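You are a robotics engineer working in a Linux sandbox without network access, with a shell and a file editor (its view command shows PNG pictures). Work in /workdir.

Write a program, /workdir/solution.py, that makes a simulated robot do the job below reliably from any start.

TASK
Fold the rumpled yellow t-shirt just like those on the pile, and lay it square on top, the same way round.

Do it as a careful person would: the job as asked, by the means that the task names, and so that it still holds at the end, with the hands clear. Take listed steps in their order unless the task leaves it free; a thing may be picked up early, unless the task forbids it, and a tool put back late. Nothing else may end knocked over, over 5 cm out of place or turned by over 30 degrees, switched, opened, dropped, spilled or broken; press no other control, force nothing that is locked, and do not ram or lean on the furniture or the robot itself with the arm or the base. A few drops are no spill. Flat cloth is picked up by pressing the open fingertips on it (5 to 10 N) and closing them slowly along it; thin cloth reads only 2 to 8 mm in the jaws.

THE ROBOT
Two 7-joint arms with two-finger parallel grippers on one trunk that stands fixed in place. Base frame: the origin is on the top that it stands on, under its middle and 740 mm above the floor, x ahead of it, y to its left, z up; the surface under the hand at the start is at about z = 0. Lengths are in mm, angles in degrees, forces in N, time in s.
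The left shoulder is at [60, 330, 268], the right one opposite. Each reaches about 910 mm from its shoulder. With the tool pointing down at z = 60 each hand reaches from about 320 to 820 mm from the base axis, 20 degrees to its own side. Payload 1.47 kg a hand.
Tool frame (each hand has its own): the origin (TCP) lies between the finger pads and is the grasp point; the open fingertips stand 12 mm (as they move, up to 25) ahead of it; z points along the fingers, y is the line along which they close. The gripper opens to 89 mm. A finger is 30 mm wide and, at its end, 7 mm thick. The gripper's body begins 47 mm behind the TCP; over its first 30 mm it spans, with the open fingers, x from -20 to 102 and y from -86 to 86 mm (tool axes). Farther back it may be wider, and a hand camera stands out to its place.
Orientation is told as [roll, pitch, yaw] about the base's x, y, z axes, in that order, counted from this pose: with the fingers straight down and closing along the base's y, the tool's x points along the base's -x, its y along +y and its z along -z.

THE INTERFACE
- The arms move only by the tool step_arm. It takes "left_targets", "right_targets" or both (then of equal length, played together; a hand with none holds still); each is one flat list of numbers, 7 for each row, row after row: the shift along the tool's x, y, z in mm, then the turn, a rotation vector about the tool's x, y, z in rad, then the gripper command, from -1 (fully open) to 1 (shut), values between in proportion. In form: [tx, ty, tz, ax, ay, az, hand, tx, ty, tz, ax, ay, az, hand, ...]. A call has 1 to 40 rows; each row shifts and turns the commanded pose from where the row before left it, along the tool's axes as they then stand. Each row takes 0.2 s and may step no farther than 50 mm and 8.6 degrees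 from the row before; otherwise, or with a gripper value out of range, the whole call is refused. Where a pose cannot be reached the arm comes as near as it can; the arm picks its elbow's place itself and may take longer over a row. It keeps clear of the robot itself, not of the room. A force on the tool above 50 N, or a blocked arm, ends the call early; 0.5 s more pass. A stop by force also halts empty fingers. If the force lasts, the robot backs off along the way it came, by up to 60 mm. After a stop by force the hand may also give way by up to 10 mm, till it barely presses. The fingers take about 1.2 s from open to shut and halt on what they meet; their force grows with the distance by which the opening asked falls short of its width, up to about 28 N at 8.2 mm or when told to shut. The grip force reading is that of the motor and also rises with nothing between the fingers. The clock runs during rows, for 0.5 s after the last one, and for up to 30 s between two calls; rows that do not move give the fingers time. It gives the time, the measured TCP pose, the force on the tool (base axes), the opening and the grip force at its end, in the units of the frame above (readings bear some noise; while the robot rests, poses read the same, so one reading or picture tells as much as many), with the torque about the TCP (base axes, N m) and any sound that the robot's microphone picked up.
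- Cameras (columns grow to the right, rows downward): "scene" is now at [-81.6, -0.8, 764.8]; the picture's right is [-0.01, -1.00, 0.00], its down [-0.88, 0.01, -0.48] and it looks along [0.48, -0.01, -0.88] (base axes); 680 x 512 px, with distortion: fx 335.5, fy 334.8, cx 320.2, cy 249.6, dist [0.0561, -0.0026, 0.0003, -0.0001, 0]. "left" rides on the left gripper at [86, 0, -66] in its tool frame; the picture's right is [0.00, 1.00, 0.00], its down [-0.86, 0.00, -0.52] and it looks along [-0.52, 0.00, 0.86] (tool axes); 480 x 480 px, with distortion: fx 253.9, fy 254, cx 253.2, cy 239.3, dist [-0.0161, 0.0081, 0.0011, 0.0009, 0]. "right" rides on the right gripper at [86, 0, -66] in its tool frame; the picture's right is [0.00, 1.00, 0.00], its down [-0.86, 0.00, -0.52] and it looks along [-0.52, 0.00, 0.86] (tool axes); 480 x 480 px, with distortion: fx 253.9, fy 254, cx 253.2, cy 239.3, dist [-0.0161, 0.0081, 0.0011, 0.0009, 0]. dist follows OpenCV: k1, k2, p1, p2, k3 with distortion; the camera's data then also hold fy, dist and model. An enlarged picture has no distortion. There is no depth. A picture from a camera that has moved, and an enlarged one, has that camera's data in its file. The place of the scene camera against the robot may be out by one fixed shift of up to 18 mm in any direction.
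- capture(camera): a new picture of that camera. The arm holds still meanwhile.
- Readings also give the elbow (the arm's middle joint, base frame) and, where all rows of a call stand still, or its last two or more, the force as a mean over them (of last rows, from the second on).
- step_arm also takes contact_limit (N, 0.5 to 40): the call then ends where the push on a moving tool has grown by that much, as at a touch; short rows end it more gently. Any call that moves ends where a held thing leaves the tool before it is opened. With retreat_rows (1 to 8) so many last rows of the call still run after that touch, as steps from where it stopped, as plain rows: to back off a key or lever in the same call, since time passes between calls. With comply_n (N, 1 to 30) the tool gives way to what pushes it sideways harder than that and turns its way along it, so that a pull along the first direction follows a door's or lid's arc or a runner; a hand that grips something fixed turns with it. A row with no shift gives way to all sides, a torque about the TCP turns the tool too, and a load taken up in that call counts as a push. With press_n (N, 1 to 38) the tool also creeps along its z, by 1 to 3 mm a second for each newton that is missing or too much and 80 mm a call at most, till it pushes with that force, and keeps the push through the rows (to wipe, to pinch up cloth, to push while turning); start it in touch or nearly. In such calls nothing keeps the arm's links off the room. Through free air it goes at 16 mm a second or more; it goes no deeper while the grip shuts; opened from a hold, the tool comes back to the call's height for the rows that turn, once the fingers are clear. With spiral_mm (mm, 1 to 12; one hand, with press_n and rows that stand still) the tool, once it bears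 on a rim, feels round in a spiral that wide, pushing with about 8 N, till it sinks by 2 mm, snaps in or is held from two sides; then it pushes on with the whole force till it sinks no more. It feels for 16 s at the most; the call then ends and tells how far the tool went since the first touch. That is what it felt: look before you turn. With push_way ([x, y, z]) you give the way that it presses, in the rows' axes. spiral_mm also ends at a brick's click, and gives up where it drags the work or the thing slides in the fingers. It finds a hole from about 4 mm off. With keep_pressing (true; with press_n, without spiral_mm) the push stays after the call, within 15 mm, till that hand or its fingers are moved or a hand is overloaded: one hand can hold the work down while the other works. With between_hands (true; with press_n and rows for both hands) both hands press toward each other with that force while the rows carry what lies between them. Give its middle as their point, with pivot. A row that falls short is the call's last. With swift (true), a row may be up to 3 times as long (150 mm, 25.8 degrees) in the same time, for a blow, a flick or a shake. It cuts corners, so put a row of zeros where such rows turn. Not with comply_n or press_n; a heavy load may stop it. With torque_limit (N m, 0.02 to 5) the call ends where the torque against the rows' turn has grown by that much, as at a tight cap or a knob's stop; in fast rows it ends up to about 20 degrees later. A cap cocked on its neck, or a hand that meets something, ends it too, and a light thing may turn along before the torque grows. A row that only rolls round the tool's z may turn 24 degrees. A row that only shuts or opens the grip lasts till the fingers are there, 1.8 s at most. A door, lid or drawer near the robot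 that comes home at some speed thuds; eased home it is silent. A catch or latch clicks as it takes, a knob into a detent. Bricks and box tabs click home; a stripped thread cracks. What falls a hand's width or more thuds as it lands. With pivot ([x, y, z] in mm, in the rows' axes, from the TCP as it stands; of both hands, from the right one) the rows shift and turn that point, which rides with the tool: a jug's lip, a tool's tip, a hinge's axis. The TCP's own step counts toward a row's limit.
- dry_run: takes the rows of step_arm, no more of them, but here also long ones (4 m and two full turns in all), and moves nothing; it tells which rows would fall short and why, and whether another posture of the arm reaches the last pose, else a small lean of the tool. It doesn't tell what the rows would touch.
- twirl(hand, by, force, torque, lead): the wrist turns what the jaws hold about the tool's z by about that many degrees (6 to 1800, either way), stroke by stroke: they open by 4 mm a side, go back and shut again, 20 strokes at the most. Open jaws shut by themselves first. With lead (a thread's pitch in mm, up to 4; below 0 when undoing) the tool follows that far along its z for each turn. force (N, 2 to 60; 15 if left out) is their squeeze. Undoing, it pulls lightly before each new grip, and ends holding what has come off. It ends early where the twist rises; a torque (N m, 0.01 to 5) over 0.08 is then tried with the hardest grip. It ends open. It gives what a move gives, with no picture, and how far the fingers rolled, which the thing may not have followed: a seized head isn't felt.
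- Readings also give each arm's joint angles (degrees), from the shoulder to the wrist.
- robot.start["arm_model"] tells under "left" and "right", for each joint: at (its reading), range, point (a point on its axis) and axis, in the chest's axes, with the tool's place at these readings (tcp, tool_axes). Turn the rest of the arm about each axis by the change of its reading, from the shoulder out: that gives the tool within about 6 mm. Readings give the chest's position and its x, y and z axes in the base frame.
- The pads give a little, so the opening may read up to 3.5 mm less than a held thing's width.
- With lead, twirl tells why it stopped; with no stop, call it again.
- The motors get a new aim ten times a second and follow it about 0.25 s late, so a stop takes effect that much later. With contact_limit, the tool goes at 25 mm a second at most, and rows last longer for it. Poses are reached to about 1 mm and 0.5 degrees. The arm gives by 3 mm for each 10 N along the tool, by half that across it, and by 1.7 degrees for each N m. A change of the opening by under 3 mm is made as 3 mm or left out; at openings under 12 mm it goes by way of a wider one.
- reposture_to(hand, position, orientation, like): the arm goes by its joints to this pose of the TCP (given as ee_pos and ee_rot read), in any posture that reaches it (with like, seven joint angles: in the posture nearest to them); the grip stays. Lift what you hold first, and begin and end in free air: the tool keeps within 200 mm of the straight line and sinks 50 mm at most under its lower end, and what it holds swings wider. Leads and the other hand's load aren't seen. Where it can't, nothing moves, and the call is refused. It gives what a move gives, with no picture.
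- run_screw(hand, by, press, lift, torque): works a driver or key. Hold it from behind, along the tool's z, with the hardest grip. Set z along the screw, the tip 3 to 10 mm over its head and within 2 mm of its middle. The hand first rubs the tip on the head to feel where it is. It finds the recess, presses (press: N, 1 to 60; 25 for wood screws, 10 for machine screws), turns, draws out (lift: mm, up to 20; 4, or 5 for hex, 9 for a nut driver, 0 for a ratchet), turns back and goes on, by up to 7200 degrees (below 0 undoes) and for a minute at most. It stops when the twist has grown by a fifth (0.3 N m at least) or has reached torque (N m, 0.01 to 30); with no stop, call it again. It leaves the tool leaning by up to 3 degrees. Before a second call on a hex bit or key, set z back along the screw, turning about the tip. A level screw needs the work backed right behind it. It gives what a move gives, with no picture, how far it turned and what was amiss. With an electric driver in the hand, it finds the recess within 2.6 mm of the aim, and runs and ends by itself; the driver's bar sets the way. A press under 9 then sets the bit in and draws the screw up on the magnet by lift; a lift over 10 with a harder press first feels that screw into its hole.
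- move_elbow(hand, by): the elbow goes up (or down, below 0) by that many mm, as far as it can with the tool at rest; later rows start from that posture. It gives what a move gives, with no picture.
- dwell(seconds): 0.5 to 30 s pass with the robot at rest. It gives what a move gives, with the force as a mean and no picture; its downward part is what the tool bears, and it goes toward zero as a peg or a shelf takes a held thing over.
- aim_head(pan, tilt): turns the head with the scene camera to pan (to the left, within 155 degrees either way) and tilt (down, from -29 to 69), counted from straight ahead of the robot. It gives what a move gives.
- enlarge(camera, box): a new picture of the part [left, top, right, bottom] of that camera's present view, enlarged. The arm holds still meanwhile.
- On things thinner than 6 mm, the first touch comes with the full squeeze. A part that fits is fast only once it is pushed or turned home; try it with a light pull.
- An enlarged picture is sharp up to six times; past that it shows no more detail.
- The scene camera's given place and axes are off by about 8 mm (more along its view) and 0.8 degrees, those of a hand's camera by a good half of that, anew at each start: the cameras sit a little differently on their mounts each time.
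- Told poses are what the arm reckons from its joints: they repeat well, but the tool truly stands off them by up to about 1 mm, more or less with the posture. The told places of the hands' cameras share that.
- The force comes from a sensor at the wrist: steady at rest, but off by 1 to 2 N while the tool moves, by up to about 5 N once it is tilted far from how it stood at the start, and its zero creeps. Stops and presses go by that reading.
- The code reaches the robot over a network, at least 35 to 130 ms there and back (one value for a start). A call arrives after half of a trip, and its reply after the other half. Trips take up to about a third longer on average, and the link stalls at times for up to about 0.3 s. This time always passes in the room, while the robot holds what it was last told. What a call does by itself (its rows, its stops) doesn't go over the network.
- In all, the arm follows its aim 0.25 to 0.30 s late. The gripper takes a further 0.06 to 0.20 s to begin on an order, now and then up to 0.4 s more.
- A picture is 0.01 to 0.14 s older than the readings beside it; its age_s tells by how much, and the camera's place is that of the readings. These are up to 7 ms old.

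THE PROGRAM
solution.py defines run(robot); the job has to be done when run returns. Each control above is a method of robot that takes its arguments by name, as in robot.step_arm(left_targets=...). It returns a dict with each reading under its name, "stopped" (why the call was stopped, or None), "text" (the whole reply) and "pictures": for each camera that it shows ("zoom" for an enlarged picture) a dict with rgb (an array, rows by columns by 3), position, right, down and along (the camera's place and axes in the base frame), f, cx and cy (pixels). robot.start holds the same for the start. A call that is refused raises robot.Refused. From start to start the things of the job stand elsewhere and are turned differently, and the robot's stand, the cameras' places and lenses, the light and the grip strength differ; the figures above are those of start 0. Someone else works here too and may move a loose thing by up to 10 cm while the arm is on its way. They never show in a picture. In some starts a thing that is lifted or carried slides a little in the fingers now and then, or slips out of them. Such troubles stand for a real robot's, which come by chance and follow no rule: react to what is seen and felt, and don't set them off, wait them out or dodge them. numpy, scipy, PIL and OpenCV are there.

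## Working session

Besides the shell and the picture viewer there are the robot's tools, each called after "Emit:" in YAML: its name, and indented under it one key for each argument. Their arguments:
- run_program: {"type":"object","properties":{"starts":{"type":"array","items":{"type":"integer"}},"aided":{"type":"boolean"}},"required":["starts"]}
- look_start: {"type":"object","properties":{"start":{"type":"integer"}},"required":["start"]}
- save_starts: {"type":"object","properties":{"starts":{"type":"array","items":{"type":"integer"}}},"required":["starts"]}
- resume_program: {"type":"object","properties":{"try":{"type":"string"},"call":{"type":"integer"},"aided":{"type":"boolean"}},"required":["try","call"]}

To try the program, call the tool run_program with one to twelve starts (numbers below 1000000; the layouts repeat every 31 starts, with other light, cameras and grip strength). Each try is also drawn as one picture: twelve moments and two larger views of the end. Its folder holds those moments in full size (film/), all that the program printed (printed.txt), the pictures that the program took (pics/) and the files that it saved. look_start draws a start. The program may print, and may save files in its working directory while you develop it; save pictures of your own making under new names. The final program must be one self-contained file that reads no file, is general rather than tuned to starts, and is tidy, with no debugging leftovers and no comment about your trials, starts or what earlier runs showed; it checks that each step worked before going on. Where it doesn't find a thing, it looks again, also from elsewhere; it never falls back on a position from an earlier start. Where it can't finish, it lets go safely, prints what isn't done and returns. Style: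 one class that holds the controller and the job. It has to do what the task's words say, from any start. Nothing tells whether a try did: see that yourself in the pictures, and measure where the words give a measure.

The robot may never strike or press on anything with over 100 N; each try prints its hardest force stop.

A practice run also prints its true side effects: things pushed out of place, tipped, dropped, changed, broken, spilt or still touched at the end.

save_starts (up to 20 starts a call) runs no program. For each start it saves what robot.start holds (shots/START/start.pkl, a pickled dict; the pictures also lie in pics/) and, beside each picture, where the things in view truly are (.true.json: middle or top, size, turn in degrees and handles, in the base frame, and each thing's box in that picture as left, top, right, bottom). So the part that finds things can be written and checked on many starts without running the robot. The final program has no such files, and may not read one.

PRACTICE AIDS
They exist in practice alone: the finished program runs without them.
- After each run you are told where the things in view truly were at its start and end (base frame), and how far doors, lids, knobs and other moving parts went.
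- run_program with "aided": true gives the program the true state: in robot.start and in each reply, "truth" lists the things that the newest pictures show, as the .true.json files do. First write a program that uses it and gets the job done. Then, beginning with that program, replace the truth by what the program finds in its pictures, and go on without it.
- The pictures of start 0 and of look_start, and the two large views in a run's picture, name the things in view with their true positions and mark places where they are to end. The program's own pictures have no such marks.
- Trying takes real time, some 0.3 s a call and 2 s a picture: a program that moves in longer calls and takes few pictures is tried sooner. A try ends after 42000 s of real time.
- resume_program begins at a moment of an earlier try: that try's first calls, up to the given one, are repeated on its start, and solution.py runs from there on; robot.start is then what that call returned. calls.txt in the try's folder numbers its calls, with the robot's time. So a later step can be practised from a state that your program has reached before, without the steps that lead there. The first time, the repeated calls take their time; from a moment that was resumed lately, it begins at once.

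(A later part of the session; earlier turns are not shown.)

```bash
cd /workdir; ls; ls dev runs; wc -l dev/*.py
```

```text
dev
pics
runs
shots
solution.py
start0
dev:
base.py
col.py
core.py
core_v1.py
e1.py
e2.py
e3.py
e4.py
exp.py
geo.py
half.npy
job.py
kin.py
layouts.pkl
ld.py
log.py
maps.py
mklay.py
mock.py
mock2.py
mont.py
p1.py
pics.py
t1.py
t2.py
t3.py
t4.py
vis.py

runs:
003_start0
004_start11
004_start12
004_start17
004_start3
004_start4
004_start9
005_start4
006_start11
006_start12
006_start13
006_start17
006_start20
006_start24
006_start28
006_start3
006_start30
006_start5
006_start8
006_start9
007_start13
008_start12
009_start13
009_start15
009_start16
009_start18
009_start2
009_start22
009_start23
009_start25
009_start30
009_start4
009_start7
009_start8
    62 dev/base.py
    10 dev/col.py
   581 dev/core.py
   529 dev/core_v1.py
    13 dev/e1.py
    46 dev/e2.py
    30 dev/e3.py
    86 dev/e4.py
    18 dev/exp.py
    21 dev/geo.py
   535 dev/job.py
    44 dev/kin.py
    14 dev/ld.py
    29 dev/log.py
    13 dev/maps.py
    20 dev/mklay.py
   181 dev/mock.py
    26 dev/mock2.py
    15 dev/mont.py
    35 dev/p1.py
    10 dev/pics.py
    18 dev/t1.py
    18 dev/t2.py
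    16 dev/t3.py
    25 dev/t4.py
    25 dev/vis.py
  2420 total
```

```bash
cd /workdir; cat dev/core.py
```

```text
"""Spread out a rumpled t-shirt, fold it like those on the pile and lay it on top."""
import itertools

import cv2
import numpy as np
from scipy import ndimage, optimize
from scipy.spatial.transform import Rotation

HANDS = ("left", "right")
OTHER = {"left": "right", "right": "left"}
SIDE = {"left": 1, "right": -1}
SHOULDER = {"left": np.array([60.0, 330.0]), "right": np.array([60.0, -330.0])}
SHOULDER_Z = 268.0
OPEN = 88.8                 # widest opening of the jaws
TIP = 24.5                  # how far nearly shut fingertips stand ahead of the TCP
TWIST = 150.0               # how far a wrist may be wound either way
CELL = 2.0                  # size of a cell in the plan views of the table
PLAN_CORNER = np.array([-100.0, -800.0])
PLAN_SHAPE = (550, 800)

# The flat shirt, as (from the hem towards the collar, to the left of its middle line).
SHIRT_SIDE = np.array([[0, 159], [258, 160], [255, 200], [338, 253], [392, 138], [427, 62], [440, 50]], float)
SHIRT = np.vstack([SHIRT_SIDE, [[421, 0]], SHIRT_SIDE[::-1] * [1, -1]])
CORNERS = [(kind, SHIRT_SIDE[i] * [1, side], direction * side) for side in (1, -1)
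           for kind, i, direction in (("hem", 0, 135), ("sleeve", 3, 73), ("cuff", 2, 153))]
SHIRT_DROP = 450.0          # how far it hangs under the hands when held by its hem
SIDE_CREASE = 90.0          # from the middle line to the side creases
CROSS_CREASE = 218.0        # from the hem to the last crease

# A folded shirt: its whole size, that of its flat top, and where the daisy is on it.
PILE_SIZE = (229.0, 189.0)
FOLDED_SIZE = (216.0, 175.0)
DAISY_OFFSET = 46.0
PILE_TOP = 55.0
FOLDED_OUTLINE = np.array([[-0.5, -0.5], [0.43, -0.5], [0.5, -0.3], [0.5, 0.3], [0.43, 0.5], [-0.5, 0.5]])


def unit(degrees):
    a = np.radians(degrees)
    return np.stack([np.cos(a), np.sin(a)], -1)


def bearing(v):
    v = np.asarray(v, float)
    return np.degrees(np.arctan2(v[..., 1], v[..., 0]))


def wrap(degrees):
    return (degrees + 180.0) % 360.0 - 180.0


def length(v):
    return np.linalg.norm(v, axis=-1)


def at_height(points, z):
    points = np.asarray(points, float)
    return np.concatenate([points, np.broadcast_to(z, points.shape[:-1])[..., None]], -1)


def placed(points, origin, direction):
    """Points given as (ahead, to the left) in a frame at origin that faces direction."""
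    points = np.asarray(points, float)
    return origin + points[..., :1] * unit(direction) + points[..., 1:] * unit(direction + 90)


def local(points, origin, direction):
    """The reverse of placed."""
    return placed(np.asarray(points, float) - origin, 0, -direction)


def rim_points(polygon, spacing):
    """Evenly spaced points along a clockwise polygon, and the outward direction at each."""
    sides = np.roll(polygon, -1, 0) - polygon
    ends = np.cumsum(length(sides))
    way = np.arange(spacing / 2, ends[-1], spacing)
    side = np.searchsorted(ends, way)
    return polygon[side] + sides[side] * (1 - (ends[side] - way) / length(sides)[side])[:, None], bearing(sides)[side] + 90


class GiveUp(Exception):
    """The job cannot go on."""


class Lost(Exception):
    """A step did not work; the shirt has to be taken up afresh."""


class ShirtFolder:
    def __init__(self, robot):
        self.robot = robot
        self.reading = robot.start
        self.pose = {}
        self.command = {}
        self.camera_error = np.zeros(6)
        self.scene = robot.start["pictures"]["scene"]
        cells = np.stack(np.indices(PLAN_SHAPE), -1)
        self.grid = PLAN_CORNER + CELL * cells
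        self.table = None
        self.pile = None
        self.outward = {}
        self.room = self.clear = None
        self.ease, self.aloft = {}, {}
        self.stage = None
        self.wood = None

    def note(self, *words):
        pass

    # ------------------------------------------------------------------ arms
    # A pose is [x, y, z, heading, lean x, lean y, opening]. The heading is the
    # side that the hand's camera is on, the jaws close across it, and the lean
    # is how far the fingers point away from straight down.

    @staticmethod
    def reach_lean(hand, poses):
        """The lean along the arm that has to be added so that the wrist is neither too far nor too near."""
        offset = poses[..., :2] - SHOULDER[hand]
        radius = length(offset)
        along = offset / radius[..., None]
        angles = np.arange(-60.0, 80.0, 0.25)
        sine, cosine = np.sin(np.radians(angles)), np.cos(np.radians(angles))
        out = radius[..., None] - 247 * sine - 76 * cosine
        wrist = np.hypot(out, poses[..., 2:3] - SHOULDER_Z + 247 * cosine - 76 * sine)
        least = angles[np.argmin(np.maximum(wrist, 628), -1)]
        most = np.clip(np.minimum(0.45 * (radius - 190), 0.28 * (radius - 190)), -35, 90)
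        asked = (poses[..., 4:6] * along).sum(-1)
        return along * (np.clip(asked, least, most) - asked)[..., None]

    def attitude(self, hand, poses):
        lean = np.radians(poses[:, 4:6] + self.reach_lean(hand, poses))
        tilt = Rotation.from_rotvec(np.c_[lean[:, 1], -lean[:, 0], np.zeros(len(lean))])
        return tilt * Rotation.from_euler("z", poses[:, 3], degrees=True) * Rotation.from_euler("x", np.pi)

    def measured(self, hand):
        turn = Rotation.from_euler("xyz", self.reading[hand + "_ee_rot"], degrees=True)
        return np.array(self.reading[hand + "_ee_pos"], float), turn * Rotation.from_euler("y", np.pi)

    def adopt(self, hand):
        """Take the measured pose for the commanded one."""
        position, turn = self.measured(hand)
        fingers = turn.apply([0, 0, 1])
        lean = unit(bearing(fingers)) * np.degrees(np.arccos(np.clip(-fingers[2], -1, 1)))
        upright = Rotation.from_rotvec(np.radians([-lean[1], lean[0], 0])) * turn
        arm = bearing(position[:2] - SHOULDER[hand])
        guess = self.pose[hand][3] if hand in self.pose else arm + SIDE[hand] * self.reading[hand + "_joint angles"][6]
        heading = guess + wrap(bearing(upright.apply([1, 0, 0])) - guess)
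        last = self.pose.get(hand, np.r_[position, heading, lean, OPEN])
        added = self.reach_lean(hand, np.r_[position, last[3:]])
        self.pose[hand] = np.r_[position, heading, lean - added, last[6]]
        self.command[hand] = position, turn

    def goal(self, hand, xy=None, z=None, heading=None, lean=None, opening=None, start=None):
        """The hand's present pose (or start) with some parts changed."""
        pose = np.array(self.pose[hand] if start is None else start)
        for part, value in ((np.s_[:2], xy), (2, z), (3, heading), (np.s_[4:6], lean), (6, opening)):
            if value is not None:
                pose[part] = value
        return pose

    def sample(self, paths, steps):
        """Cut paths of equally many poses into rows that step no farther than allowed."""
        rows = {hand: [] for hand in paths}
        for leg, step in enumerate(np.broadcast_to(steps, len(next(iter(paths.values()))))):
            turn = np.radians(min(8.2 * max(step, 46) / 46, 24))
            share = np.linspace(0, 1, 41)[:, None]
            ends = {hand: (path[leg - 1] if leg else self.pose[hand], path[leg]) for hand, path in paths.items()}
            cost = np.full(40, 1e-6)
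            for hand, (a, b) in ends.items():
                poses = a + share * (b - a)
                turns = self.attitude(hand, poses)
                cost = np.maximum(cost, length(np.diff(poses[:, :3], axis=0)) / step)
                cost = np.maximum(cost, (turns[:-1].inv() * turns[1:]).magnitude() / turn)
            total = np.r_[0, np.cumsum(cost)]
            count = int(np.ceil(total[-1] - 1e-3)) or 1
            share = np.interp(np.arange(1, count + 1) / count * total[-1], total, share[:, 0])[:, None]
            for hand, (a, b) in ends.items():
                rows[hand].extend(a + share * (b - a))
        return {hand: np.array(poses) for hand, poses in rows.items()}

    def targets(self, hand, poses):
        position, turn = self.command[hand]
        turns = Rotation.concatenate([turn, self.attitude(hand, poses)])
        back = turns[:-1].inv()
        shifts = back.apply(np.diff(np.vstack([position, poses[:, :3]]), axis=0))
        grip = np.clip(1 - 2 * poses[:, 6] / OPEN, -1, 1)
        return np.c_[shifts, (back * turns[1:]).as_rotvec(), grip].ravel().tolist()

    def move(self, paths, steps=46, **options):
        """Move the hands through their poses, together. Returns why the move stopped, or None.

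        The steps are the length of a row, for all legs of the paths or for each.
        """
        rows = self.sample({hand: np.atleast_2d(path) for hand, path in paths.items()}, steps)
        if np.max(steps) > 46:
            options["swift"] = True
        for first in range(0, len(next(iter(rows.values()))), 40):
            part = {hand: poses[first:first + 40] for hand, poses in rows.items()}
            self.reading = self.robot.step_arm(
                **{hand + "_targets": self.targets(hand, poses) for hand, poses in part.items()}, **options)
            stopped = self.reading["stopped"]
            self.miss = {}
            for hand, poses in part.items():
                self.pose[hand] = poses[-1].copy()
                self.command[hand] = poses[-1, :3].copy(), self.attitude(hand, poses[-1:])[0]
                position, turn = self.measured(hand)
                self.miss[hand] = length(position - poses[-1, :3])
                twist = np.degrees((turn.inv() * self.command[hand][1]).magnitude())
                pushed = length(self.force(hand)) > 4
                if stopped or "press_n" in options or self.miss[hand] > (12 if pushed else 2) or twist > 3:
                    self.adopt(hand)
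            self.note("move", part, options)
            if stopped:
                return stopped
        return None

    def travel(self, paths, steps=46):
        """A move that has to arrive."""
        ends = {hand: np.atleast_2d(path)[-1] for hand, path in paths.items()}
        stopped = self.move(paths, steps)
        if stopped or any(length(self.measured(hand)[0] - end[:3]) > 15 for hand, end in ends.items()):
            raise Lost(stopped or "a hand did not get to its place")

    def force(self, hand):
        return np.array(self.reading[hand + "_wrist_force"], float)

    def holds(self, hand):
        return self.pose[hand][6] < 1 and self.reading[hand + "_gripper_width"] > 0.7

    def parked(self, hand):
        return np.array([370, 340 * SIDE[hand], 330, 0, 0, 0, 50.0])

    def set_posture(self, hand):
        """Bring the arm to its parking place with the elbow up and the wrist unwound."""
        try:
            self.reading = self.robot.reposture_to(hand=hand, position=self.parked(hand)[:3].tolist(),
                                                   orientation=[0, 0, 180], like=[0, -31, 0, 129, 0, 82, 0])
        except self.robot.Refused as refusal:
            self.note("refused", refusal)
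            self.adopt(hand)
            self.move({hand: self.parked(hand)})
        else:
            self.pose[hand] = self.goal(hand, opening=self.reading[hand + "_gripper_width"], start=self.parked(hand))
            self.adopt(hand)

    @staticmethod
    def twist(hand, pose):
        """How far the wrist is wound from its middle."""
        return pose[3] - bearing(pose[:2] - SHOULDER[hand])

    # --------------------------------------------------------------- cameras

    def project(self, picture, points, error=None):
        """Where points of the base frame show in a picture of the scene camera."""
        error = self.camera_error if error is None else error
        axes = np.array([picture["right"], picture["down"], picture["along"]], float)
        axes = axes @ Rotation.from_rotvec(error[3:]).as_matrix().T
        seen = (np.asarray(points, float) - picture["position"] - error[:3]) @ axes.T
        depth = np.maximum(seen[..., 2], 1.0)
        x, y = np.clip(seen[..., 0] / depth, -1.8, 1.8), np.clip(seen[..., 1] / depth, -1.8, 1.8)
        if picture.get("dist") is not None:
            k1, k2, p1, p2, k3 = picture["dist"]
            r = x * x + y * y
            gain = 1 + r * (k1 + r * (k2 + r * k3))
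            x, y = (x * gain + 2 * p1 * x * y + p2 * (r + 2 * x * x),
                    y * gain + 2 * p2 * x * y + p1 * (r + 2 * y * y))
        return np.stack([picture["f"] * x + picture["cx"], picture.get("fy", picture["f"]) * y + picture["cy"]], -1)

    def resample(self, picture, points):
        pixels = self.project(picture, points).astype(np.float32)
        return cv2.remap(picture["rgb"], pixels[..., 0], pixels[..., 1], cv2.INTER_LINEAR)

    def capture(self):
        self.scene = self.robot.capture(camera="scene")["pictures"]["scene"]
        return self.scene

    def zoom(self, points):
        """An enlarged picture that takes in these points."""
        pixels = self.project(self.scene, points).reshape(-1, 2)
        size = np.array(self.scene["rgb"].shape[1::-1])
        low = np.clip(pixels.min(0), 0, size - 60)
        high = np.clip(pixels.max(0), low + 60, size)
        picture = self.robot.enlarge(camera="scene", box=np.r_[low, high].astype(int).tolist())["pictures"]["zoom"]
        self.note("zoom")
        return picture

    def plan_view(self, picture, z=4.0):
        """The picture laid out on the level at height z; rows run along x, columns along y."""
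        return self.resample(picture, at_height(self.grid, z))

    def shadow(self, points, z):
        """Where the scene camera sees points against the level at height z."""
        eye = np.asarray(self.scene["position"]) + self.camera_error[:3]
        points = np.asarray(points, float)
        return eye[:2] + (points[..., :2] - eye[:2]) * (eye[2] - z) / (eye[2] - points[..., 2:3])

    @staticmethod
    def lookup(plan, points):
        cells = (np.asarray(points, float) - PLAN_CORNER) / CELL
        return ndimage.map_coordinates(plan, cells.reshape(-1, 2).T, output=float, order=1,
                                       mode="nearest").reshape(cells.shape[:-1])

    @staticmethod
    def fill(polygon):
        mask = np.zeros(PLAN_SHAPE, np.uint8)
        cells = (np.asarray(polygon) - PLAN_CORNER)[:, ::-1] / CELL
        return cv2.fillPoly(mask, [np.round(cells * 16).astype(np.int32)], 1, shift=4) > 0

    @staticmethod
    def hull(points):
        return cv2.convexHull(np.asarray(points, np.float32))[:, 0].astype(float)

    @staticmethod
    def inside_by(mask):
        """Distance to the edge of a mask, positive inside."""
        inside, outside = (cv2.distanceTransform(m.astype(np.uint8), cv2.DIST_L2, 5) for m in (mask, ~mask))
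        return np.clip(CELL * (inside - outside) - np.where(mask, 0.5, -0.5) * CELL, -2000, 2000)

    @staticmethod
    def largest(mask):
        labels, count = ndimage.label(mask)
        return labels == 1 + np.argmax(np.bincount(labels.ravel(), minlength=2)[1:]) if count else mask

    def find_fingertips(self, hand, picture):
< truncated lines 325-332 >
....maximum(np.abs(u) - 15, v) + 0.5, 0, 1).astype(np.float32)
        match = cv2.matchTemplate(light, finger, cv2.TM_CCOEFF_NORMED)
        row, column = np.unravel_index(np.argmax(match), match.shape)
        self.note("fingertip", hand, match.max(), row + 24 - 75, column + 26 - 75)
        if match.max() < 0.75:
            return None
        return position + TIP * frame[:, 2], self.project(picture, points[row + 24, column + 26])

    def calibrate(self):
        """Show the fingertips to the scene camera and correct its place and aim by them."""
        sights = []
        for x, y, z in ((420, 230, 150), (325, 125, 140), (430, 90, 130)):
            poses = {}
            for hand in HANDS:
                position = np.array([x, y * SIDE[hand], z], float)
                ray = position - self.scene["position"]
                ray /= length(ray)
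                inward = np.r_[unit(-70 * SIDE[hand]), 0.0]
                fingers = inward - ray * (inward @ ray)
                fingers /= length(fingers)
                lean = unit(bearing(fingers)) * np.degrees(np.arccos(-fingers[2]))
                upright = Rotation.from_rotvec(np.radians([-lean[1], lean[0], 0]))
                heading = wrap(2 * bearing(upright.apply(np.cross(ray, fingers)))) / 2
                poses[hand] = np.r_[position, heading, lean, 0]
            self.move(poses, 110)
            picture = self.zoom([poses[hand][:3] + [d, d, 0] for hand in HANDS for d in (-90, 90)])
            sights += [(picture, *sight) for hand in HANDS if (sight := self.find_fingertips(hand, picture))]
        if len(sights) < 2:
            raise GiveUp("the scene camera does not show the fingertips")
        spread = np.r_[10, 10, 12, np.radians([0.6, 0.6, 0.6])]

        def misfit(scaled):
            errors = [(self.project(picture, tip, scaled * spread) - pixel) * 800 / picture["f"]
                      for picture, tip, pixel in sights]
            return np.r_[np.ravel(errors), scaled]

        fit = optimize.least_squares(misfit, np.zeros(6), loss="soft_l1", f_scale=2)
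        self.camera_error = fit.x * spread
        self.note("calibration", np.round(fit.fun, 1), np.round(self.camera_error, 3))

    # ---------------------------------------------------------------- seeing

    @staticmethod
    def hues(rgb):
        """How much redder than green and how much greener than blue each pixel is, and its brightness."""
        light = np.log(cv2.GaussianBlur(rgb.astype(np.float32), (0, 0), 0.7) + 4)
        return light[..., 0] - light[..., 1], light[..., 1] - light[..., 2], light.max(-1)

    def colours(self, rgb):
        """Masks of the yellow cloth and of the daisy's white petals and red middle."""
        red, green, light = self.hues(rgb)
        wood_red, wood_green, wood_light = self.wood
        glare = np.maximum(light - 5.42, 0)
        red, green, light = red - wood_red, green - wood_green, light - wood_light
        yellow = (green - 0.5 * red > np.maximum(0.2 - 0.27 * light, 0.08) - glare) & (light > -1.7)
        white = (red + green < -0.3 * (wood_red + wood_green)) & (light > -0.6)
        heart = (red - green > 0.35) & (red > 0.12) & (light > -0.7)
        return yellow, white, heart

    def find_table(self, picture):
        """Learn the table top's colour and find the straight edges where it ends against the darker floor."""
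        red, green, light = self.hues(self.plan_view(picture, 0))
        near = (length(self.grid - [300, 0]) < 260) & (green - 0.5 * red < 0.4) & (red > 0.05) & (light > 3.8)
        self.wood = np.array([np.median(layer[near]) for layer in (red, green, light)])
        red, green, light = (cv2.GaussianBlur(layer - mean, (0, 0), 1.5)
                             for layer, mean in zip((red, green, light), self.wood))
        wood = (np.abs(red - 0.5 * green) < 0.09) & (np.abs(green) < 0.2) & (light > -0.9)
        wood = cv2.morphologyEx(wood.astype(np.uint8), cv2.MORPH_OPEN, np.ones((7, 7), np.uint8))
        floor = (red - 0.5 * green > 0.12) | (light < -1.0)
        rim = (cv2.dilate(wood, np.ones((3, 3), np.uint8)) > wood) & (ndimage.distance_transform_edt(~floor) < 5)
        smooth = cv2.GaussianBlur(wood.astype(np.float32), (0, 0), 3)
        outward = bearing(-np.stack(np.gradient(smooth), -1)[rim])
        points = self.grid[rim] - [250, 0]

        def edge(direction):
            offsets = points[np.abs(wrap(outward - direction)) < 15] @ unit(direction)
            counts = np.convolve(np.bincount((offsets[offsets > 150] / 3).astype(int), minlength=3), [1, 1, 1], "same")
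            return counts.max(), 3 * np.argmax(counts) + 1.5

        turn = max(np.arange(0, 90, 0.5), key=lambda a: sum(edge(a + 90 * k)[0] for k in range(4)))
        self.table = np.full(PLAN_SHAPE, 500.0)
        for direction in turn + 90 * np.arange(4):
            support, offset = edge(direction)
            self.note("edge", direction, support, offset)
            if support * CELL > 120:
                self.table = np.minimum(self.table, offset - (self.grid - [250, 0]) @ unit(direction))
        if self.table.min() == 500:
            raise GiveUp("the table's edges are not in sight")

    def pile_outline(self, pile):
        """The outline of the pile as the scene camera sees it against the level of its top."""
        x, y, direction, height = pile
        corners = placed(FOLDED_OUTLINE * FOLDED_SIZE, np.array([x, y]), direction)
        return self.hull(np.vstack([corners, self.shadow(at_height(corners, 8.0), height)]))

    def find_daisies(self, white, heart):
        labels, _ = ndimage.label(heart & (self.table > 0))
        found = []
        for label in np.flatnonzero(np.bincount(labels.ravel())[1:] * CELL ** 2 > 300) + 1:
            daisy = self.grid[labels == label].mean(0)
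            if self.lookup(white, daisy + 30 * unit(np.arange(0, 360, 10))).mean() > 0.7:
                found.append(daisy)
        return found

    def find_pile(self, picture, height):
        """The pile as [x, y, direction of the collar, height], or None."""
        yellow, white, heart = self.colours(self.plan_view(picture, height))
        best, best_quality = None, 0.45
        for daisy in self.find_daisies(white, heart):
            cloth = cv2.GaussianBlur((yellow | (length(self.grid - daisy) < 56)).astype(np.float32), (0, 0), 1.2)

            def contrast(place, margin):
                outline = self.pile_outline(np.r_[place, height])
                rim, outward = rim_points(outline[::-1], 8)
                across = margin * unit(outward)
                step = self.lookup(cloth, rim - across) - self.lookup(cloth, rim + across)
                return step.mean() - 0.01 * length(placed([-DAISY_OFFSET, 0], place[:2], place[2]) - daisy)

            place = max((np.r_[daisy + DAISY_OFFSET * unit(a), a] for a in range(0, 360, 5)),
                        key=lambda guess: contrast(guess, 9))
            for margin in (7, 4):
                place = optimize.minimize(lambda guess: -contrast(guess, margin), place, method="Nelder-Mead", options={
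                    "initial_simplex": place + np.vstack([np.zeros(3), np.diag([4, 4, 3])]),
                    "xatol": 0.4, "fatol": 0.002}).x
            quality = contrast(place, 10)
            self.note("pile", np.round(place, 1), round(quality, 2), "daisy", daisy.round())
            if quality > best_quality:
                best, best_quality = np.r_[place, height], quality
        return best

    def arm_balls(self, hand, pose):
        """Balls [x, y, z, radius] that roughly fill the arm and hand at a pose, the elbow being up."""
        frame = self.attitude(hand, pose[None])[0].as_matrix()
        jaw = pose[6] / 2
        parts = np.array([[0, jaw, 5, 18], [0, -jaw, 5, 18], [0, jaw / 2 + 28, -45, 28], [0, -jaw / 2 - 28, -45, 28],
                          [0, 0, -80, 42], [0, 0, -130, 44], [0, 0, -185, 46], [0, 0, -247, 52],
                          [88, 0, -70, 24], [60, 0, -110, 16], [-50, 0, -120, 26]], float)
        parts[:, :3] = pose[:3] + parts[:, :3] @ frame.T
        shoulder = np.r_[SHOULDER[hand], SHOULDER_Z]
        along = np.r_[unit(bearing(parts[7, :2] - SHOULDER[hand])), 0]
        wrist = parts[7, :3] - 76 * np.cross(np.cross(frame[:, 2], along), frame[:, 2])
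        span = np.clip(length(wrist - shoulder), 60, 648)
        rise = np.arctan2(wrist[2] - SHOULDER_Z, (wrist - shoulder) @ along)
        rise += np.arccos((298 ** 2 + span ** 2 - 351 ** 2) / (2 * 298 * span))
        elbow = shoulder + 298 * (np.cos(rise) * along + [0, 0, np.sin(rise)])
        links = [np.c_[np.linspace(a, b, 5), np.full(5, radius)] for a, b, radius in
                 ((wrist, elbow, 56), (elbow, shoulder, 66), (shoulder, shoulder * [1, 1, 0], 72))]
        return np.vstack([parts, *links])

    def clearance(self, poses):
        """The least gap between the two arms, and between a hand and the camera's post."""
        left, right = (self.arm_balls(hand, poses.get(hand, self.pose[hand])) for hand in HANDS)
        gap = (length(left[:, None, :3] - right[:, :3]) - left[:, None, 3] - right[:, 3]).min()
        hands = np.vstack([left[:12], right[:12]])
        return min(gap, (length(hands[:, :2] - [20, 0]) - hands[:, 3]).min() - 55)

    def hidden(self, z=4.0):
        """The part of the level at height z that the arms hide from the scene camera."""
        mask = np.zeros(PLAN_SHAPE, np.uint8)
        eye = self.scene["position"][2]
        for hand in HANDS:
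            balls = self.arm_balls(hand, self.pose[hand])
            for ball in balls[balls[:, 2] < eye - 150]:
                centre = self.shadow(ball[:3], z)
                slant = length(ball[:3] - self.scene["position"]) / (eye - ball[2])
                radius = (ball[3] + 6) * (eye - z) / (eye - ball[2]) / CELL
                axes = int(radius * slant), int(radius)
                angle = 90 - bearing(centre - self.scene["position"][:2])
                cv2.ellipse(mask, tuple(int(c) for c in (centre - PLAN_CORNER)[::-1] / CELL), axes, angle, 0, 360, 1, -1)
        return mask > 0

    def pile_shadow(self, z, margin):
        outline = self.shadow(at_height(self.pile_outline(self.pile), self.pile[3]), z)
        return self.inside_by(self.fill(outline)) > -margin

    def see_shirt(self, picture):
        """Masks of the shirt on the table and of what shows of its daisy."""
        yellow, white, heart = self.colours(self.plan_view(picture))
        allowed = (self.table > -40) & ~self.pile_shadow(4.0, 10)
        yellow = cv2.morphologyEx((yellow & allowed).astype(np.uint8), cv2.MORPH_OPEN, np.ones((3, 3), np.uint8)) > 0
        hugged = self.inside_by(self.inside_by(yellow) > -60) > 52
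        daisy = (white | heart) & hugged & allowed & ~self.hidden()
        daisy = cv2.morphologyEx(daisy.astype(np.uint8), cv2.MORPH_OPEN, np.ones((3, 3), np.uint8)) > 0
        cloth = cv2.morphologyEx((yellow | daisy).astype(np.uint8), cv2.MORPH_CLOSE, np.ones((5, 5), np.uint8)) > 0
        cloth = ndimage.binary_fill_holes(self.largest(cloth))
        return cloth, daisy & cloth

    def outline(self, mask):
        contours, _ = cv2.findContours(mask.astype(np.uint8), cv2.RETR_EXTERNAL, cv2.CHAIN_APPROX_NONE)
        return PLAN_CORNER + CELL * max(contours, key=len)[:, 0, ::-1]

    def tips(self, mask, radius=44):
        """Corners that stick out of a mask, as (point, outward direction, angle), sharpest first."""
        reach = int(radius / CELL)
        offsets = np.indices((2 * reach + 1,) * 2) - reach
        disc = (np.hypot(*offsets) <= reach).astype(np.float32)
        layers = [cv2.filter2D(mask.astype(np.float32), -1, disc * k / disc.sum()) for k in (1, *offsets)]
        rim = self.outline(mask)
        share, *pull = (self.lookup(layer, rim) for layer in layers)
        found = []
        for i in np.argsort(share):
            if share[i] < 0.42 and all(length(rim[i] - tip[0]) > 50 for tip in found):
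                found.append((rim[i], bearing([-pull[0][i], -pull[1][i]]), 360 * share[i]))
        return found

    def match_shirt(self, cloth, guesses, crease=None):
        """Lay the flat shirt's outline so that most of it runs along the cloth's edge.

        Past the crease, given as a point and the direction of the unseen side, the outline may
        leave the cloth. Returns [x, y, direction] of the hem's middle and the length matched.
        """
        depth, seen = self.inside_by(cloth), ~self.hidden() & ~self.pile_shadow(4.0, 14)
        rim, outward = rim_points(SHIRT, 12)
        held = np.array([self.pose[hand][:2] for hand in HANDS if self.holds(hand)]).reshape(-1, 2)

        def score(frames):
            origin, direction = frames[..., None, :2], frames[..., None, 2]
            points, across = placed(rim, origin, direction), 6 * unit(outward + direction)
            inner, outer = self.lookup(depth, points - across), self.lookup(depth, points + across)
            off = (inner + outer) / 2
            along = np.clip(1.2 - np.abs(off) / 10, 0, 1) * (inner - outer > 9)
            missing = np.clip(-off / 10 - 0.8, 0, 1) * (0.4 if crease is None else
                                                        1.5 * ((points - crease[0]) @ unit(crease[1]) < -40))
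            astray = length(local(held, origin, direction)[..., None, :] - rim).min(-1)
            return 12 * ((along - missing) * self.lookup(seen, points)).sum(-1) - 2 * np.maximum(astray - 50, 0).sum(-1)

        frames = np.array(guesses, float)
        frames = frames[np.argsort(-score(frames))[:10]]
        nudges = np.indices((3, 3, 3)).reshape(3, -1).T - 1
        for size in (8, 8, 4, 4, 2, 1):
            middles = placed([220, 0], frames[:, :2], frames[:, 2])[:, None] + size * nudges[:, :2]
            directions = frames[:, 2:] + 0.25 * size * nudges[:, 2]
            trials = np.dstack([placed([-220, 0], middles, directions), directions])
            scores = score(trials)
            frames = trials[np.arange(len(frames)), scores.argmax(1)]
        return frames[scores.max(1).argmax()], scores.max()

    def see_hanging(self, a, b):
        """The upright plane through a and b: how far the shirt hangs in it, and whether its daisy shows."""
        along, heights = np.meshgrid(np.arange(-120, length(b[:2] - a[:2]) + 120, 3.0), np.arange(a[2], -150, -3.0))
        points = at_height(a[:2] + along[..., None] * unit(bearing(b - a)), heights)
        picture = self.zoom(points[::10, ::10])
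        yellow, white, heart = self.colours(self.resample(picture, points))
        yellow &= self.lookup(self.pile_shadow(0.0, 12), self.shadow(points, 0.0)) < 0.5
        cloth = self.largest(cv2.morphologyEx(yellow.astype(np.uint8), cv2.MORPH_OPEN, np.ones((3, 3), np.uint8)) > 0)
        if cloth.sum() * 9 < 8000:
            raise Lost("the shirt does not hang from the hands")
        daisy = ndimage.binary_fill_holes(cloth) & (white | heart)
        return a[2] - heights[cloth].min(), daisy.sum() * 9
```

```bash
cd /workdir; cat dev/job.py | head -290
```

```text
    def look(self, around=None):
        """Masks of the shirt and its daisy, from a picture that takes in the given points of the table."""
        if around is None:
            around = self.grid[self.see_shirt(self.capture())[0]]
        around = np.asarray(around, float).reshape(-1, 2)
        if len(around):
            around = self.hull(around)
            picture = self.zoom(at_height(around[:, None] + 90 * unit(np.arange(0, 360, 45)), 0.0))
            cloth, daisy = self.see_shirt(picture)
            self.note("look", picture)
            if cloth.sum() * CELL ** 2 > 12000:
                return cloth, daisy
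        raise Lost("the shirt is not in sight")

    def locate_pile(self):
        """Find the pile, also after it has been moved. Returns whether it is in sight."""
        rough = self.find_pile(self.capture(), PILE_TOP) if self.pile is None else self.pile
        if rough is None:
            return False
        picture = self.zoom(at_height(rough[:2] + 260 * unit(np.arange(0, 360, 45)), PILE_TOP))
        pile = self.find_pile(picture, PILE_TOP)
        self.note("pile picture", picture)
        if pile is None:
            return False
        self.pile = pile
        if self.room is None or length(pile[:2] - rough[:2]) > 8:
            self.map_room()
        return True

    # -------------------------------------------------------------- planning

    def map_room(self):
        """Maps of how much room there is for cloth and for each hand, on the table and high above it."""
        footprint = placed(FOLDED_OUTLINE * PILE_SIZE, self.pile[:2], self.pile[2])
        from_pile = -self.inside_by(self.fill(footprint))
        from_post = length(self.grid - [30, 0])
        radius = {hand: length(self.grid - SHOULDER[hand]) for hand in HANDS}
        self.clear = np.minimum.reduce([from_pile - 20, from_post - 70, radius["left"] - 80, radius["right"] - 80,
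                                        self.grid[..., 0] - 60])
        self.room = np.minimum.reduce([self.clear, self.table + 5, -self.inside_by(self.pile_shadow(4.0, 10))])
        for hand in HANDS:
            robot = np.minimum.reduce([radius[OTHER[hand]] - 210, from_post - 135, radius[hand] - 150,
                                       0.6 * (790 - radius[hand]), self.grid[..., 0] - 100])
            self.aloft[hand] = robot
            self.ease[hand] = np.minimum.reduce([robot, from_pile - 55, self.table - 15])
        self.stage = self.place_to_drape(450, 300)

    def best_place(self, directions, margins):
        """The frame [x, y, direction] that leaves the most room, and what its lack of room costs.

        margins(at) lists the margins, where at(map, points) is the map's least value at points of the frame.
        """
        origins = self.grid[100:420:6, 160:641:6].reshape(-1, 2)
        best = None
        for direction in directions:
            def at(plan, points):
                cells = np.round((placed(points, origins[:, None], direction) - PLAN_CORNER) / CELL).astype(int)
                return plan[np.clip(cells[..., 0], 0, PLAN_SHAPE[0] - 1), np.clip(cells[..., 1], 0, PLAN_SHAPE[1] - 1)].min(-1)

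            values = np.array(margins(at))
            cost = (np.maximum(45 - values, 0) ** 2 + 6 * np.minimum(values, 0) ** 2).sum(0)
            cost += 0.01 * origins[:, 1] ** 2 + 0.5 * wrap(direction - np.median(directions)) ** 2
            i = np.argmin(cost)
            if best is None or cost[i] < best[1]:
                best = np.r_[origins[i], direction], cost[i], values[:, i]
        self.note("place", best[0], round(best[1]), best[2].round())
        return best[:2]

    def place_to_draw(self, hand):
        """Where one hand can drag the hanging shirt out, from the frame's origin along its direction."""
        return self.best_place(90 * SIDE[hand] + np.arange(-45, 46, 15), lambda at: [
            at(self.room, [[x, y] for x in (-30, 100, 250) for y in (-110, 110)]),
            at(self.aloft[hand], [[0, 0]]) - 90, at(self.aloft[hand], [[330, 0]]) - 60,
            at(self.ease[OTHER[hand]], [[60, -60], [60, 60]]) - 40])[0]

    def place_to_drape(self, width, drop):
        """Where the hands can lay the stretched shirt out ahead of themselves."""
        side = width / 2
        return self.best_place(np.arange(-40, 41, 10), lambda at: [
            at(self.room, [[x, y] for x in (0, 0.4 * drop, 0.8 * drop) for y in (-side, 0, side)] + [[drop, 0]]),
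            *(at(self.ease[hand], [[0, side * SIDE[hand]]]) - 20 for hand in HANDS),
            *(at(self.ease[hand], [[drop - 20, 0]]) for hand in HANDS),
            *(at(self.aloft[hand], [[drop + 50, side * SIDE[hand]]]) for hand in HANDS)])[0]

    def place_to_fold(self, collar_far):
        """Where the flat shirt can be laid and folded, with its collar towards or away from the robot."""
        def margins(at):
            values = [at(self.room, rim_points(SHIRT, 70)[0]), at(self.room, SHIRT),
                      at(self.clear, [[470, t] for t in (-190, -90, 0, 90, 190)]) + 20]
            for hand in HANDS:
                side = SIDE[hand] if collar_far else -SIDE[hand]
                values += [at(self.ease[hand], [[14, 145 * side], [14, 80 * side], [395, 80 * side]]),
                           at(self.aloft[hand], [[SHIRT_DROP + 20, 145 * side]]),
                           np.maximum(*(np.minimum(at(self.ease[near], [[14, 145 * side], [14, 60 * side]]),
                                                   at(self.ease[OTHER[near]], [[335, 235 * side], [335, -20 * side]]))
                                        for near in HANDS))]
            return values + [at(self.ease[self.carrier()], [[CROSS_CREASE, 0]])]

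        return self.best_place((0 if collar_far else 180) + np.arange(-48, 49, 8), margins)

    def carrier(self):
        """The hand that reaches both ends of the pile best."""
        ends = placed([[-95, 0], [135, 0]], self.pile[:2], self.pile[2])
        return min(HANDS, key=lambda hand: length(ends - SHOULDER[hand]).max())

    # -------------------------------------------------------------- handling

    def headings(self, hand, point, direction):
        """The headings at which the jaws close across direction and both fingertips meet the table."""
        arm = bearing(point - SHOULDER[hand])
        lean = length(self.reach_lean(hand, np.r_[point, TIP, 0, 0, 0]))
        slack = np.degrees(np.arcsin(min(1, 5 / max(lean, 1))))
        twists = wrap(direction - arm + np.array([0, 180]))
        twists += np.clip(wrap(2 * twists) / 2, -slack, slack) - wrap(2 * twists) / 2
        return [arm + twist for twist in twists if abs(twist) < TWIST + 12]

    def facing(self, hand, point, direction, start=None):
        """The heading, reached by the shorter turn, at which the held corner points in direction."""
        heading = (self.pose[hand] if start is None else start)[3]
        arm = bearing(np.asarray(point) - SHOULDER[hand])
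        return np.clip(heading + wrap(direction - self.outward[hand] - heading), arm - TWIST, arm + TWIST)

    def tip_pose(self, hand, point, height, heading, lean=(0, 0), opening=0):
        """The pose that brings the fingertips to a point and height."""
        pose = np.r_[point, height + TIP, heading, lean, opening]
        pose[:3] = np.r_[point, height] - TIP * self.attitude(hand, pose[None])[0].apply([0, 0, 1])
        return pose

    def grips(self, hand, tip, direction, inset=20, leans=(0,)):
        """The poses in which a hand can pinch a corner that points in direction."""
        point = tip - inset * unit(direction)
        return [self.tip_pose(hand, point, 6 + 0.25 * abs(lean), heading, -lean * unit(direction), 50)
                for heading in self.headings(hand, point, direction) for lean in leans]

    def choose(self, options):
        """From each hand's possible paths, those that keep the arms apart and the wrists least wound."""
        def cost(paths):
            stages = [dict(zip(options, poses)) for poses in zip(*paths)]
            wound = max(abs(self.twist(hand, pose)) for stage in stages for hand, pose in stage.items())
            turned = max(abs(path[0][3] - self.pose[hand][3]) for hand, path in zip(options, paths))
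            gap = min(self.clearance(stage) for stage in stages)
            reach = min(self.lookup(self.ease[hand], path[i][:2]) for hand, path in zip(options, paths) for i in (0, -1))
            return (0.3 * wound + 0.1 * turned + 4 * max(wound - TWIST, 0) + 5 * max(25 - gap, 0) + 4 * max(40 - reach, 0)
                    + sum(length(path[0][4:6]) for path in paths))

        choices = [(cost(paths), dict(zip(options, paths))) for paths in itertools.product(*options.values())]
        return min(choices, key=lambda choice: choice[0])

    def pinch(self, poses, hover=110, sweep=(0, 0)):
        """Set the open fingertips on the cloth, press, and close them along it, shifting by sweep meanwhile."""
        paths = {}
        for hand, pose in poses.items():
            above = self.goal(hand, z=hover, start=pose)
            paths[hand] = [self.clear_of_cloth(hand, hover), above, self.goal(hand, z=pose[2] + 14, start=pose), pose]
        self.travel(paths, [60, 100, 36, 14])
        for _ in range(3):
            rows = {hand: [self.goal(hand, pose[:2] + (1 - share * self.pose[hand][6] / pose[6]) * np.array(sweep),
                                     opening=share * self.pose[hand][6]) for share in self.closing]
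                    for hand, pose in poses.items()}
            if not self.move(rows, press_n=7):
                break
            for hand in poses:
                self.pose[hand][6] = self.reading[hand + "_gripper_width"]
        for hand in poses:
            self.pose[hand][6] = 0
        if not all(self.holds(hand) for hand in poses):
            raise Lost("a pinch caught nothing")

    closing = (1, 0.75, 0.5, 0.25, 0, 0)

    def clear_of_cloth(self, hand, z):
        """The pose at which a hand is at least at height z, and no nearer to its arm's base than is safe there."""
        offset = self.pose[hand][:2] - SHOULDER[hand]
        point = SHOULDER[hand] + offset * max(1, 175 / length(offset))
        return self.goal(hand, point, max(z, self.pose[hand][2]))

    def check_hold(self, hands=HANDS):
        if not all(self.holds(hand) for hand in hands):
            raise Lost("the shirt slipped out of the fingers")

    def release(self, hands=HANDS, opening=45):
        self.move({hand: self.goal(hand, opening=opening) for hand in hands})

    def park(self, hands=HANDS):
        lifted = {hand: self.clear_of_cloth(hand, min(self.pose[hand][2] + 85, 230)) for hand in hands}
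        self.move({hand: [lifted[hand], self.parked(hand)] for hand in hands}, [46, 110])

    def put_down(self):
        """Lay whatever is held on the free part of the table and take the hands away."""
        holding = [hand for hand in HANDS if self.holds(hand)]
        if any(self.pose[hand][2] > 90 for hand in holding):
            width = min(self.span(), 300) if len(holding) == 2 else 0
            paths = {hand: [self.goal(hand, placed([x, SIDE[hand] * width / 2], self.stage[:2], self.stage[2]), z, lean=(0, 0))
                            for x, z in ((260, max(self.pose[hand][2], 330)), (60, 70))] for hand in holding}
            idle = [hand for hand in HANDS if hand not in holding]
            if idle:
                self.release(idle)
                self.park(idle)
            self.move(paths)
        self.release()
        self.park()

    # ------------------------------------------------------------- spreading

    def take_corners(self, corners):
        """Pinch a corner (tip, direction) with each given hand, so that it can be turned away from the other hand."""
        points = {hand: corners[hand][0] if hand in corners else self.pose[hand][:2] for hand in HANDS}
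        options = {}
        for hand, (tip, direction) in corners.items():
            away = bearing(tip - points[OTHER[hand]]) if len(corners) == 2 or self.holds(OTHER[hand]) else direction
            turn = wrap(away - direction) + wrap(90 * SIDE[hand] - away)
            options[hand] = [[pose, self.goal(hand, [420, 150 * SIDE[hand]], 400, pose[3] + turn, (0, 0), start=pose)]
                             for pose in self.grips(hand, tip, direction, leans=(0, 20))]
        cost, paths = self.choose(options)
        self.note("take", {hand: np.round(path[0]).tolist() for hand, path in paths.items()}, round(cost))
        for hand, path in paths.items():
            self.outward[hand] = corners[hand][1] - path[0][3]
        self.pinch({hand: path[0] for hand, path in paths.items()})

    def draw_out(self):
        """Hang the shirt from its sharpest tip, drag its lower end over the table and pinch that too."""
        liked = "right" if self.place_to_fold(True)[1] < self.place_to_fold(False)[1] + 1000 else "left"
        choices = [(angle + 0.5 * max(30 - self.lookup(self.ease[hand], tip), 0) + 15 * (hand != liked), hand, tip, direction)
                   for tip, direction, angle in self.tips(self.look()[0]) for hand in HANDS
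                   if self.lookup(self.ease[hand], tip) > -45]
        if not choices:
            raise Lost("no corner of the shirt is within reach")
        _, hand, tip, direction = min(choices, key=lambda choice: choice[0])
        self.take_corners({hand: (tip, direction)})
        *start, way = self.place_to_draw(hand)
        top = self.goal(hand, start, 560, self.facing(hand, start, way), (0, 0))
        self.travel({hand: [self.clear_of_cloth(hand, 240), top]}, 60)
        self.check_hold([hand])
        self.travel({hand: [self.goal(hand, placed([x, 0], start, way), z) for x, z in ((15, 490), (330, 250))]}, 36)
        self.check_hold([hand])
        cloth, _ = self.look(placed([[-60, -120], [-60, 120], [330, -120], [330, 120]], start, way))
        tip, direction, _ = min(self.tips(cloth), key=lambda tip: tip[0] @ unit(way) + 0.3 * tip[2])
        self.take_corners({OTHER[hand]: (tip, direction)})

    def pair(self, middle, z, line, width, splay=0, start=None):
        """Poses of both hands, width apart on a line that runs from the right hand to the left."""
        poses = {}
        for hand in HANDS:
            point, last = middle + SIDE[hand] * width / 2 * unit(line), start and start[hand]
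            heading = self.facing(hand, point, line - 90 + SIDE[hand] * (90 + splay), last)
            poses[hand] = self.goal(hand, point, z, heading, (0, 0))
        return poses

    def span(self):
        return length(self.measured("left")[0] - self.measured("right")[0])

    def hold_up(self):
        """Lift the shirt by both hands and draw it taut. Returns how far it hangs and whether its daisy shows."""
        left, right = (self.pose[hand][:3] for hand in HANDS)
        width = max(self.span() - 15, 200)
        first = np.r_[(left + right)[:2] / 2, 110, bearing(left - right)]
        middle, line = placed([200, 0], self.stage[:2], self.stage[2]), self.stage[2] + 90
        last = np.r_[middle, 520, first[3] + wrap(line - first[3])]
        stages = [{hand: self.clear_of_cloth(hand, 70) for hand in HANDS}]
        for share in (0.33, 0.67, 1):
            x, y, z, direction = first + share * (last - first)
            stages.append(self.pair(np.array([x, y]), z, direction, width, 0, stages[-1]))
        self.travel({hand: [poses[hand] for poses in stages] for hand in HANDS}, [46, 70, 80, 70])
        self.check_hold()
        self.move(self.pair(middle, 520, line, 560), 5, contact_limit=3)
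        self.check_hold()
        drop, daisy = self.see_hanging(self.pose["left"][:3], self.pose["right"][:3])
        self.note("hanging", round(self.span()), drop, daisy)
        return drop, daisy > 600

    def lay(self, frame, line, drop, way, splay):
        """Drag the hanging shirt down over the table, so that it trails from the frame's origin along its direction."""
        width = self.span() - 8
        above = self.pair(placed([way, 0], frame[:2], frame[2]), max(drop + 70, 380), line, width)
        ahead = self.pair(placed([way, 0], frame[:2], frame[2]), drop + 20, line, width, 0, above)
        near = self.pair(placed([35, 0], frame[:2], frame[2]), TIP + 24, line, width, splay, ahead)
        last = self.pair(frame[:2], TIP + 11, line, width, splay, near)
        self.travel({hand: [above[hand], ahead[hand], near[hand], last[hand]] for hand in HANDS}, [55, 40, 34, 20])
        self.check_hold()

    def drape(self, drop):
        """Lay the stretched shirt out. Returns its free corners by kind, and the hand that is nearer to the hem."""
        width, drop = self.span(), np.clip(drop, 240, 450)
        frame = self.place_to_drape(width, drop - 30)
        self.lay(frame, frame[2] + 90, drop, drop + 40, 20)
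        cloth, _ = self.look(placed([[x, y] for x in (0, drop) for y in (-240, 240)], frame[:2], frame[2]))
        hidden = self.hidden()
        tips = [tip for tip in self.tips(cloth) if local(tip[0], frame[:2], frame[2])[0] > 90
                and not self.lookup(hidden, tip[0] + 10 * unit(tip[1]))]
```

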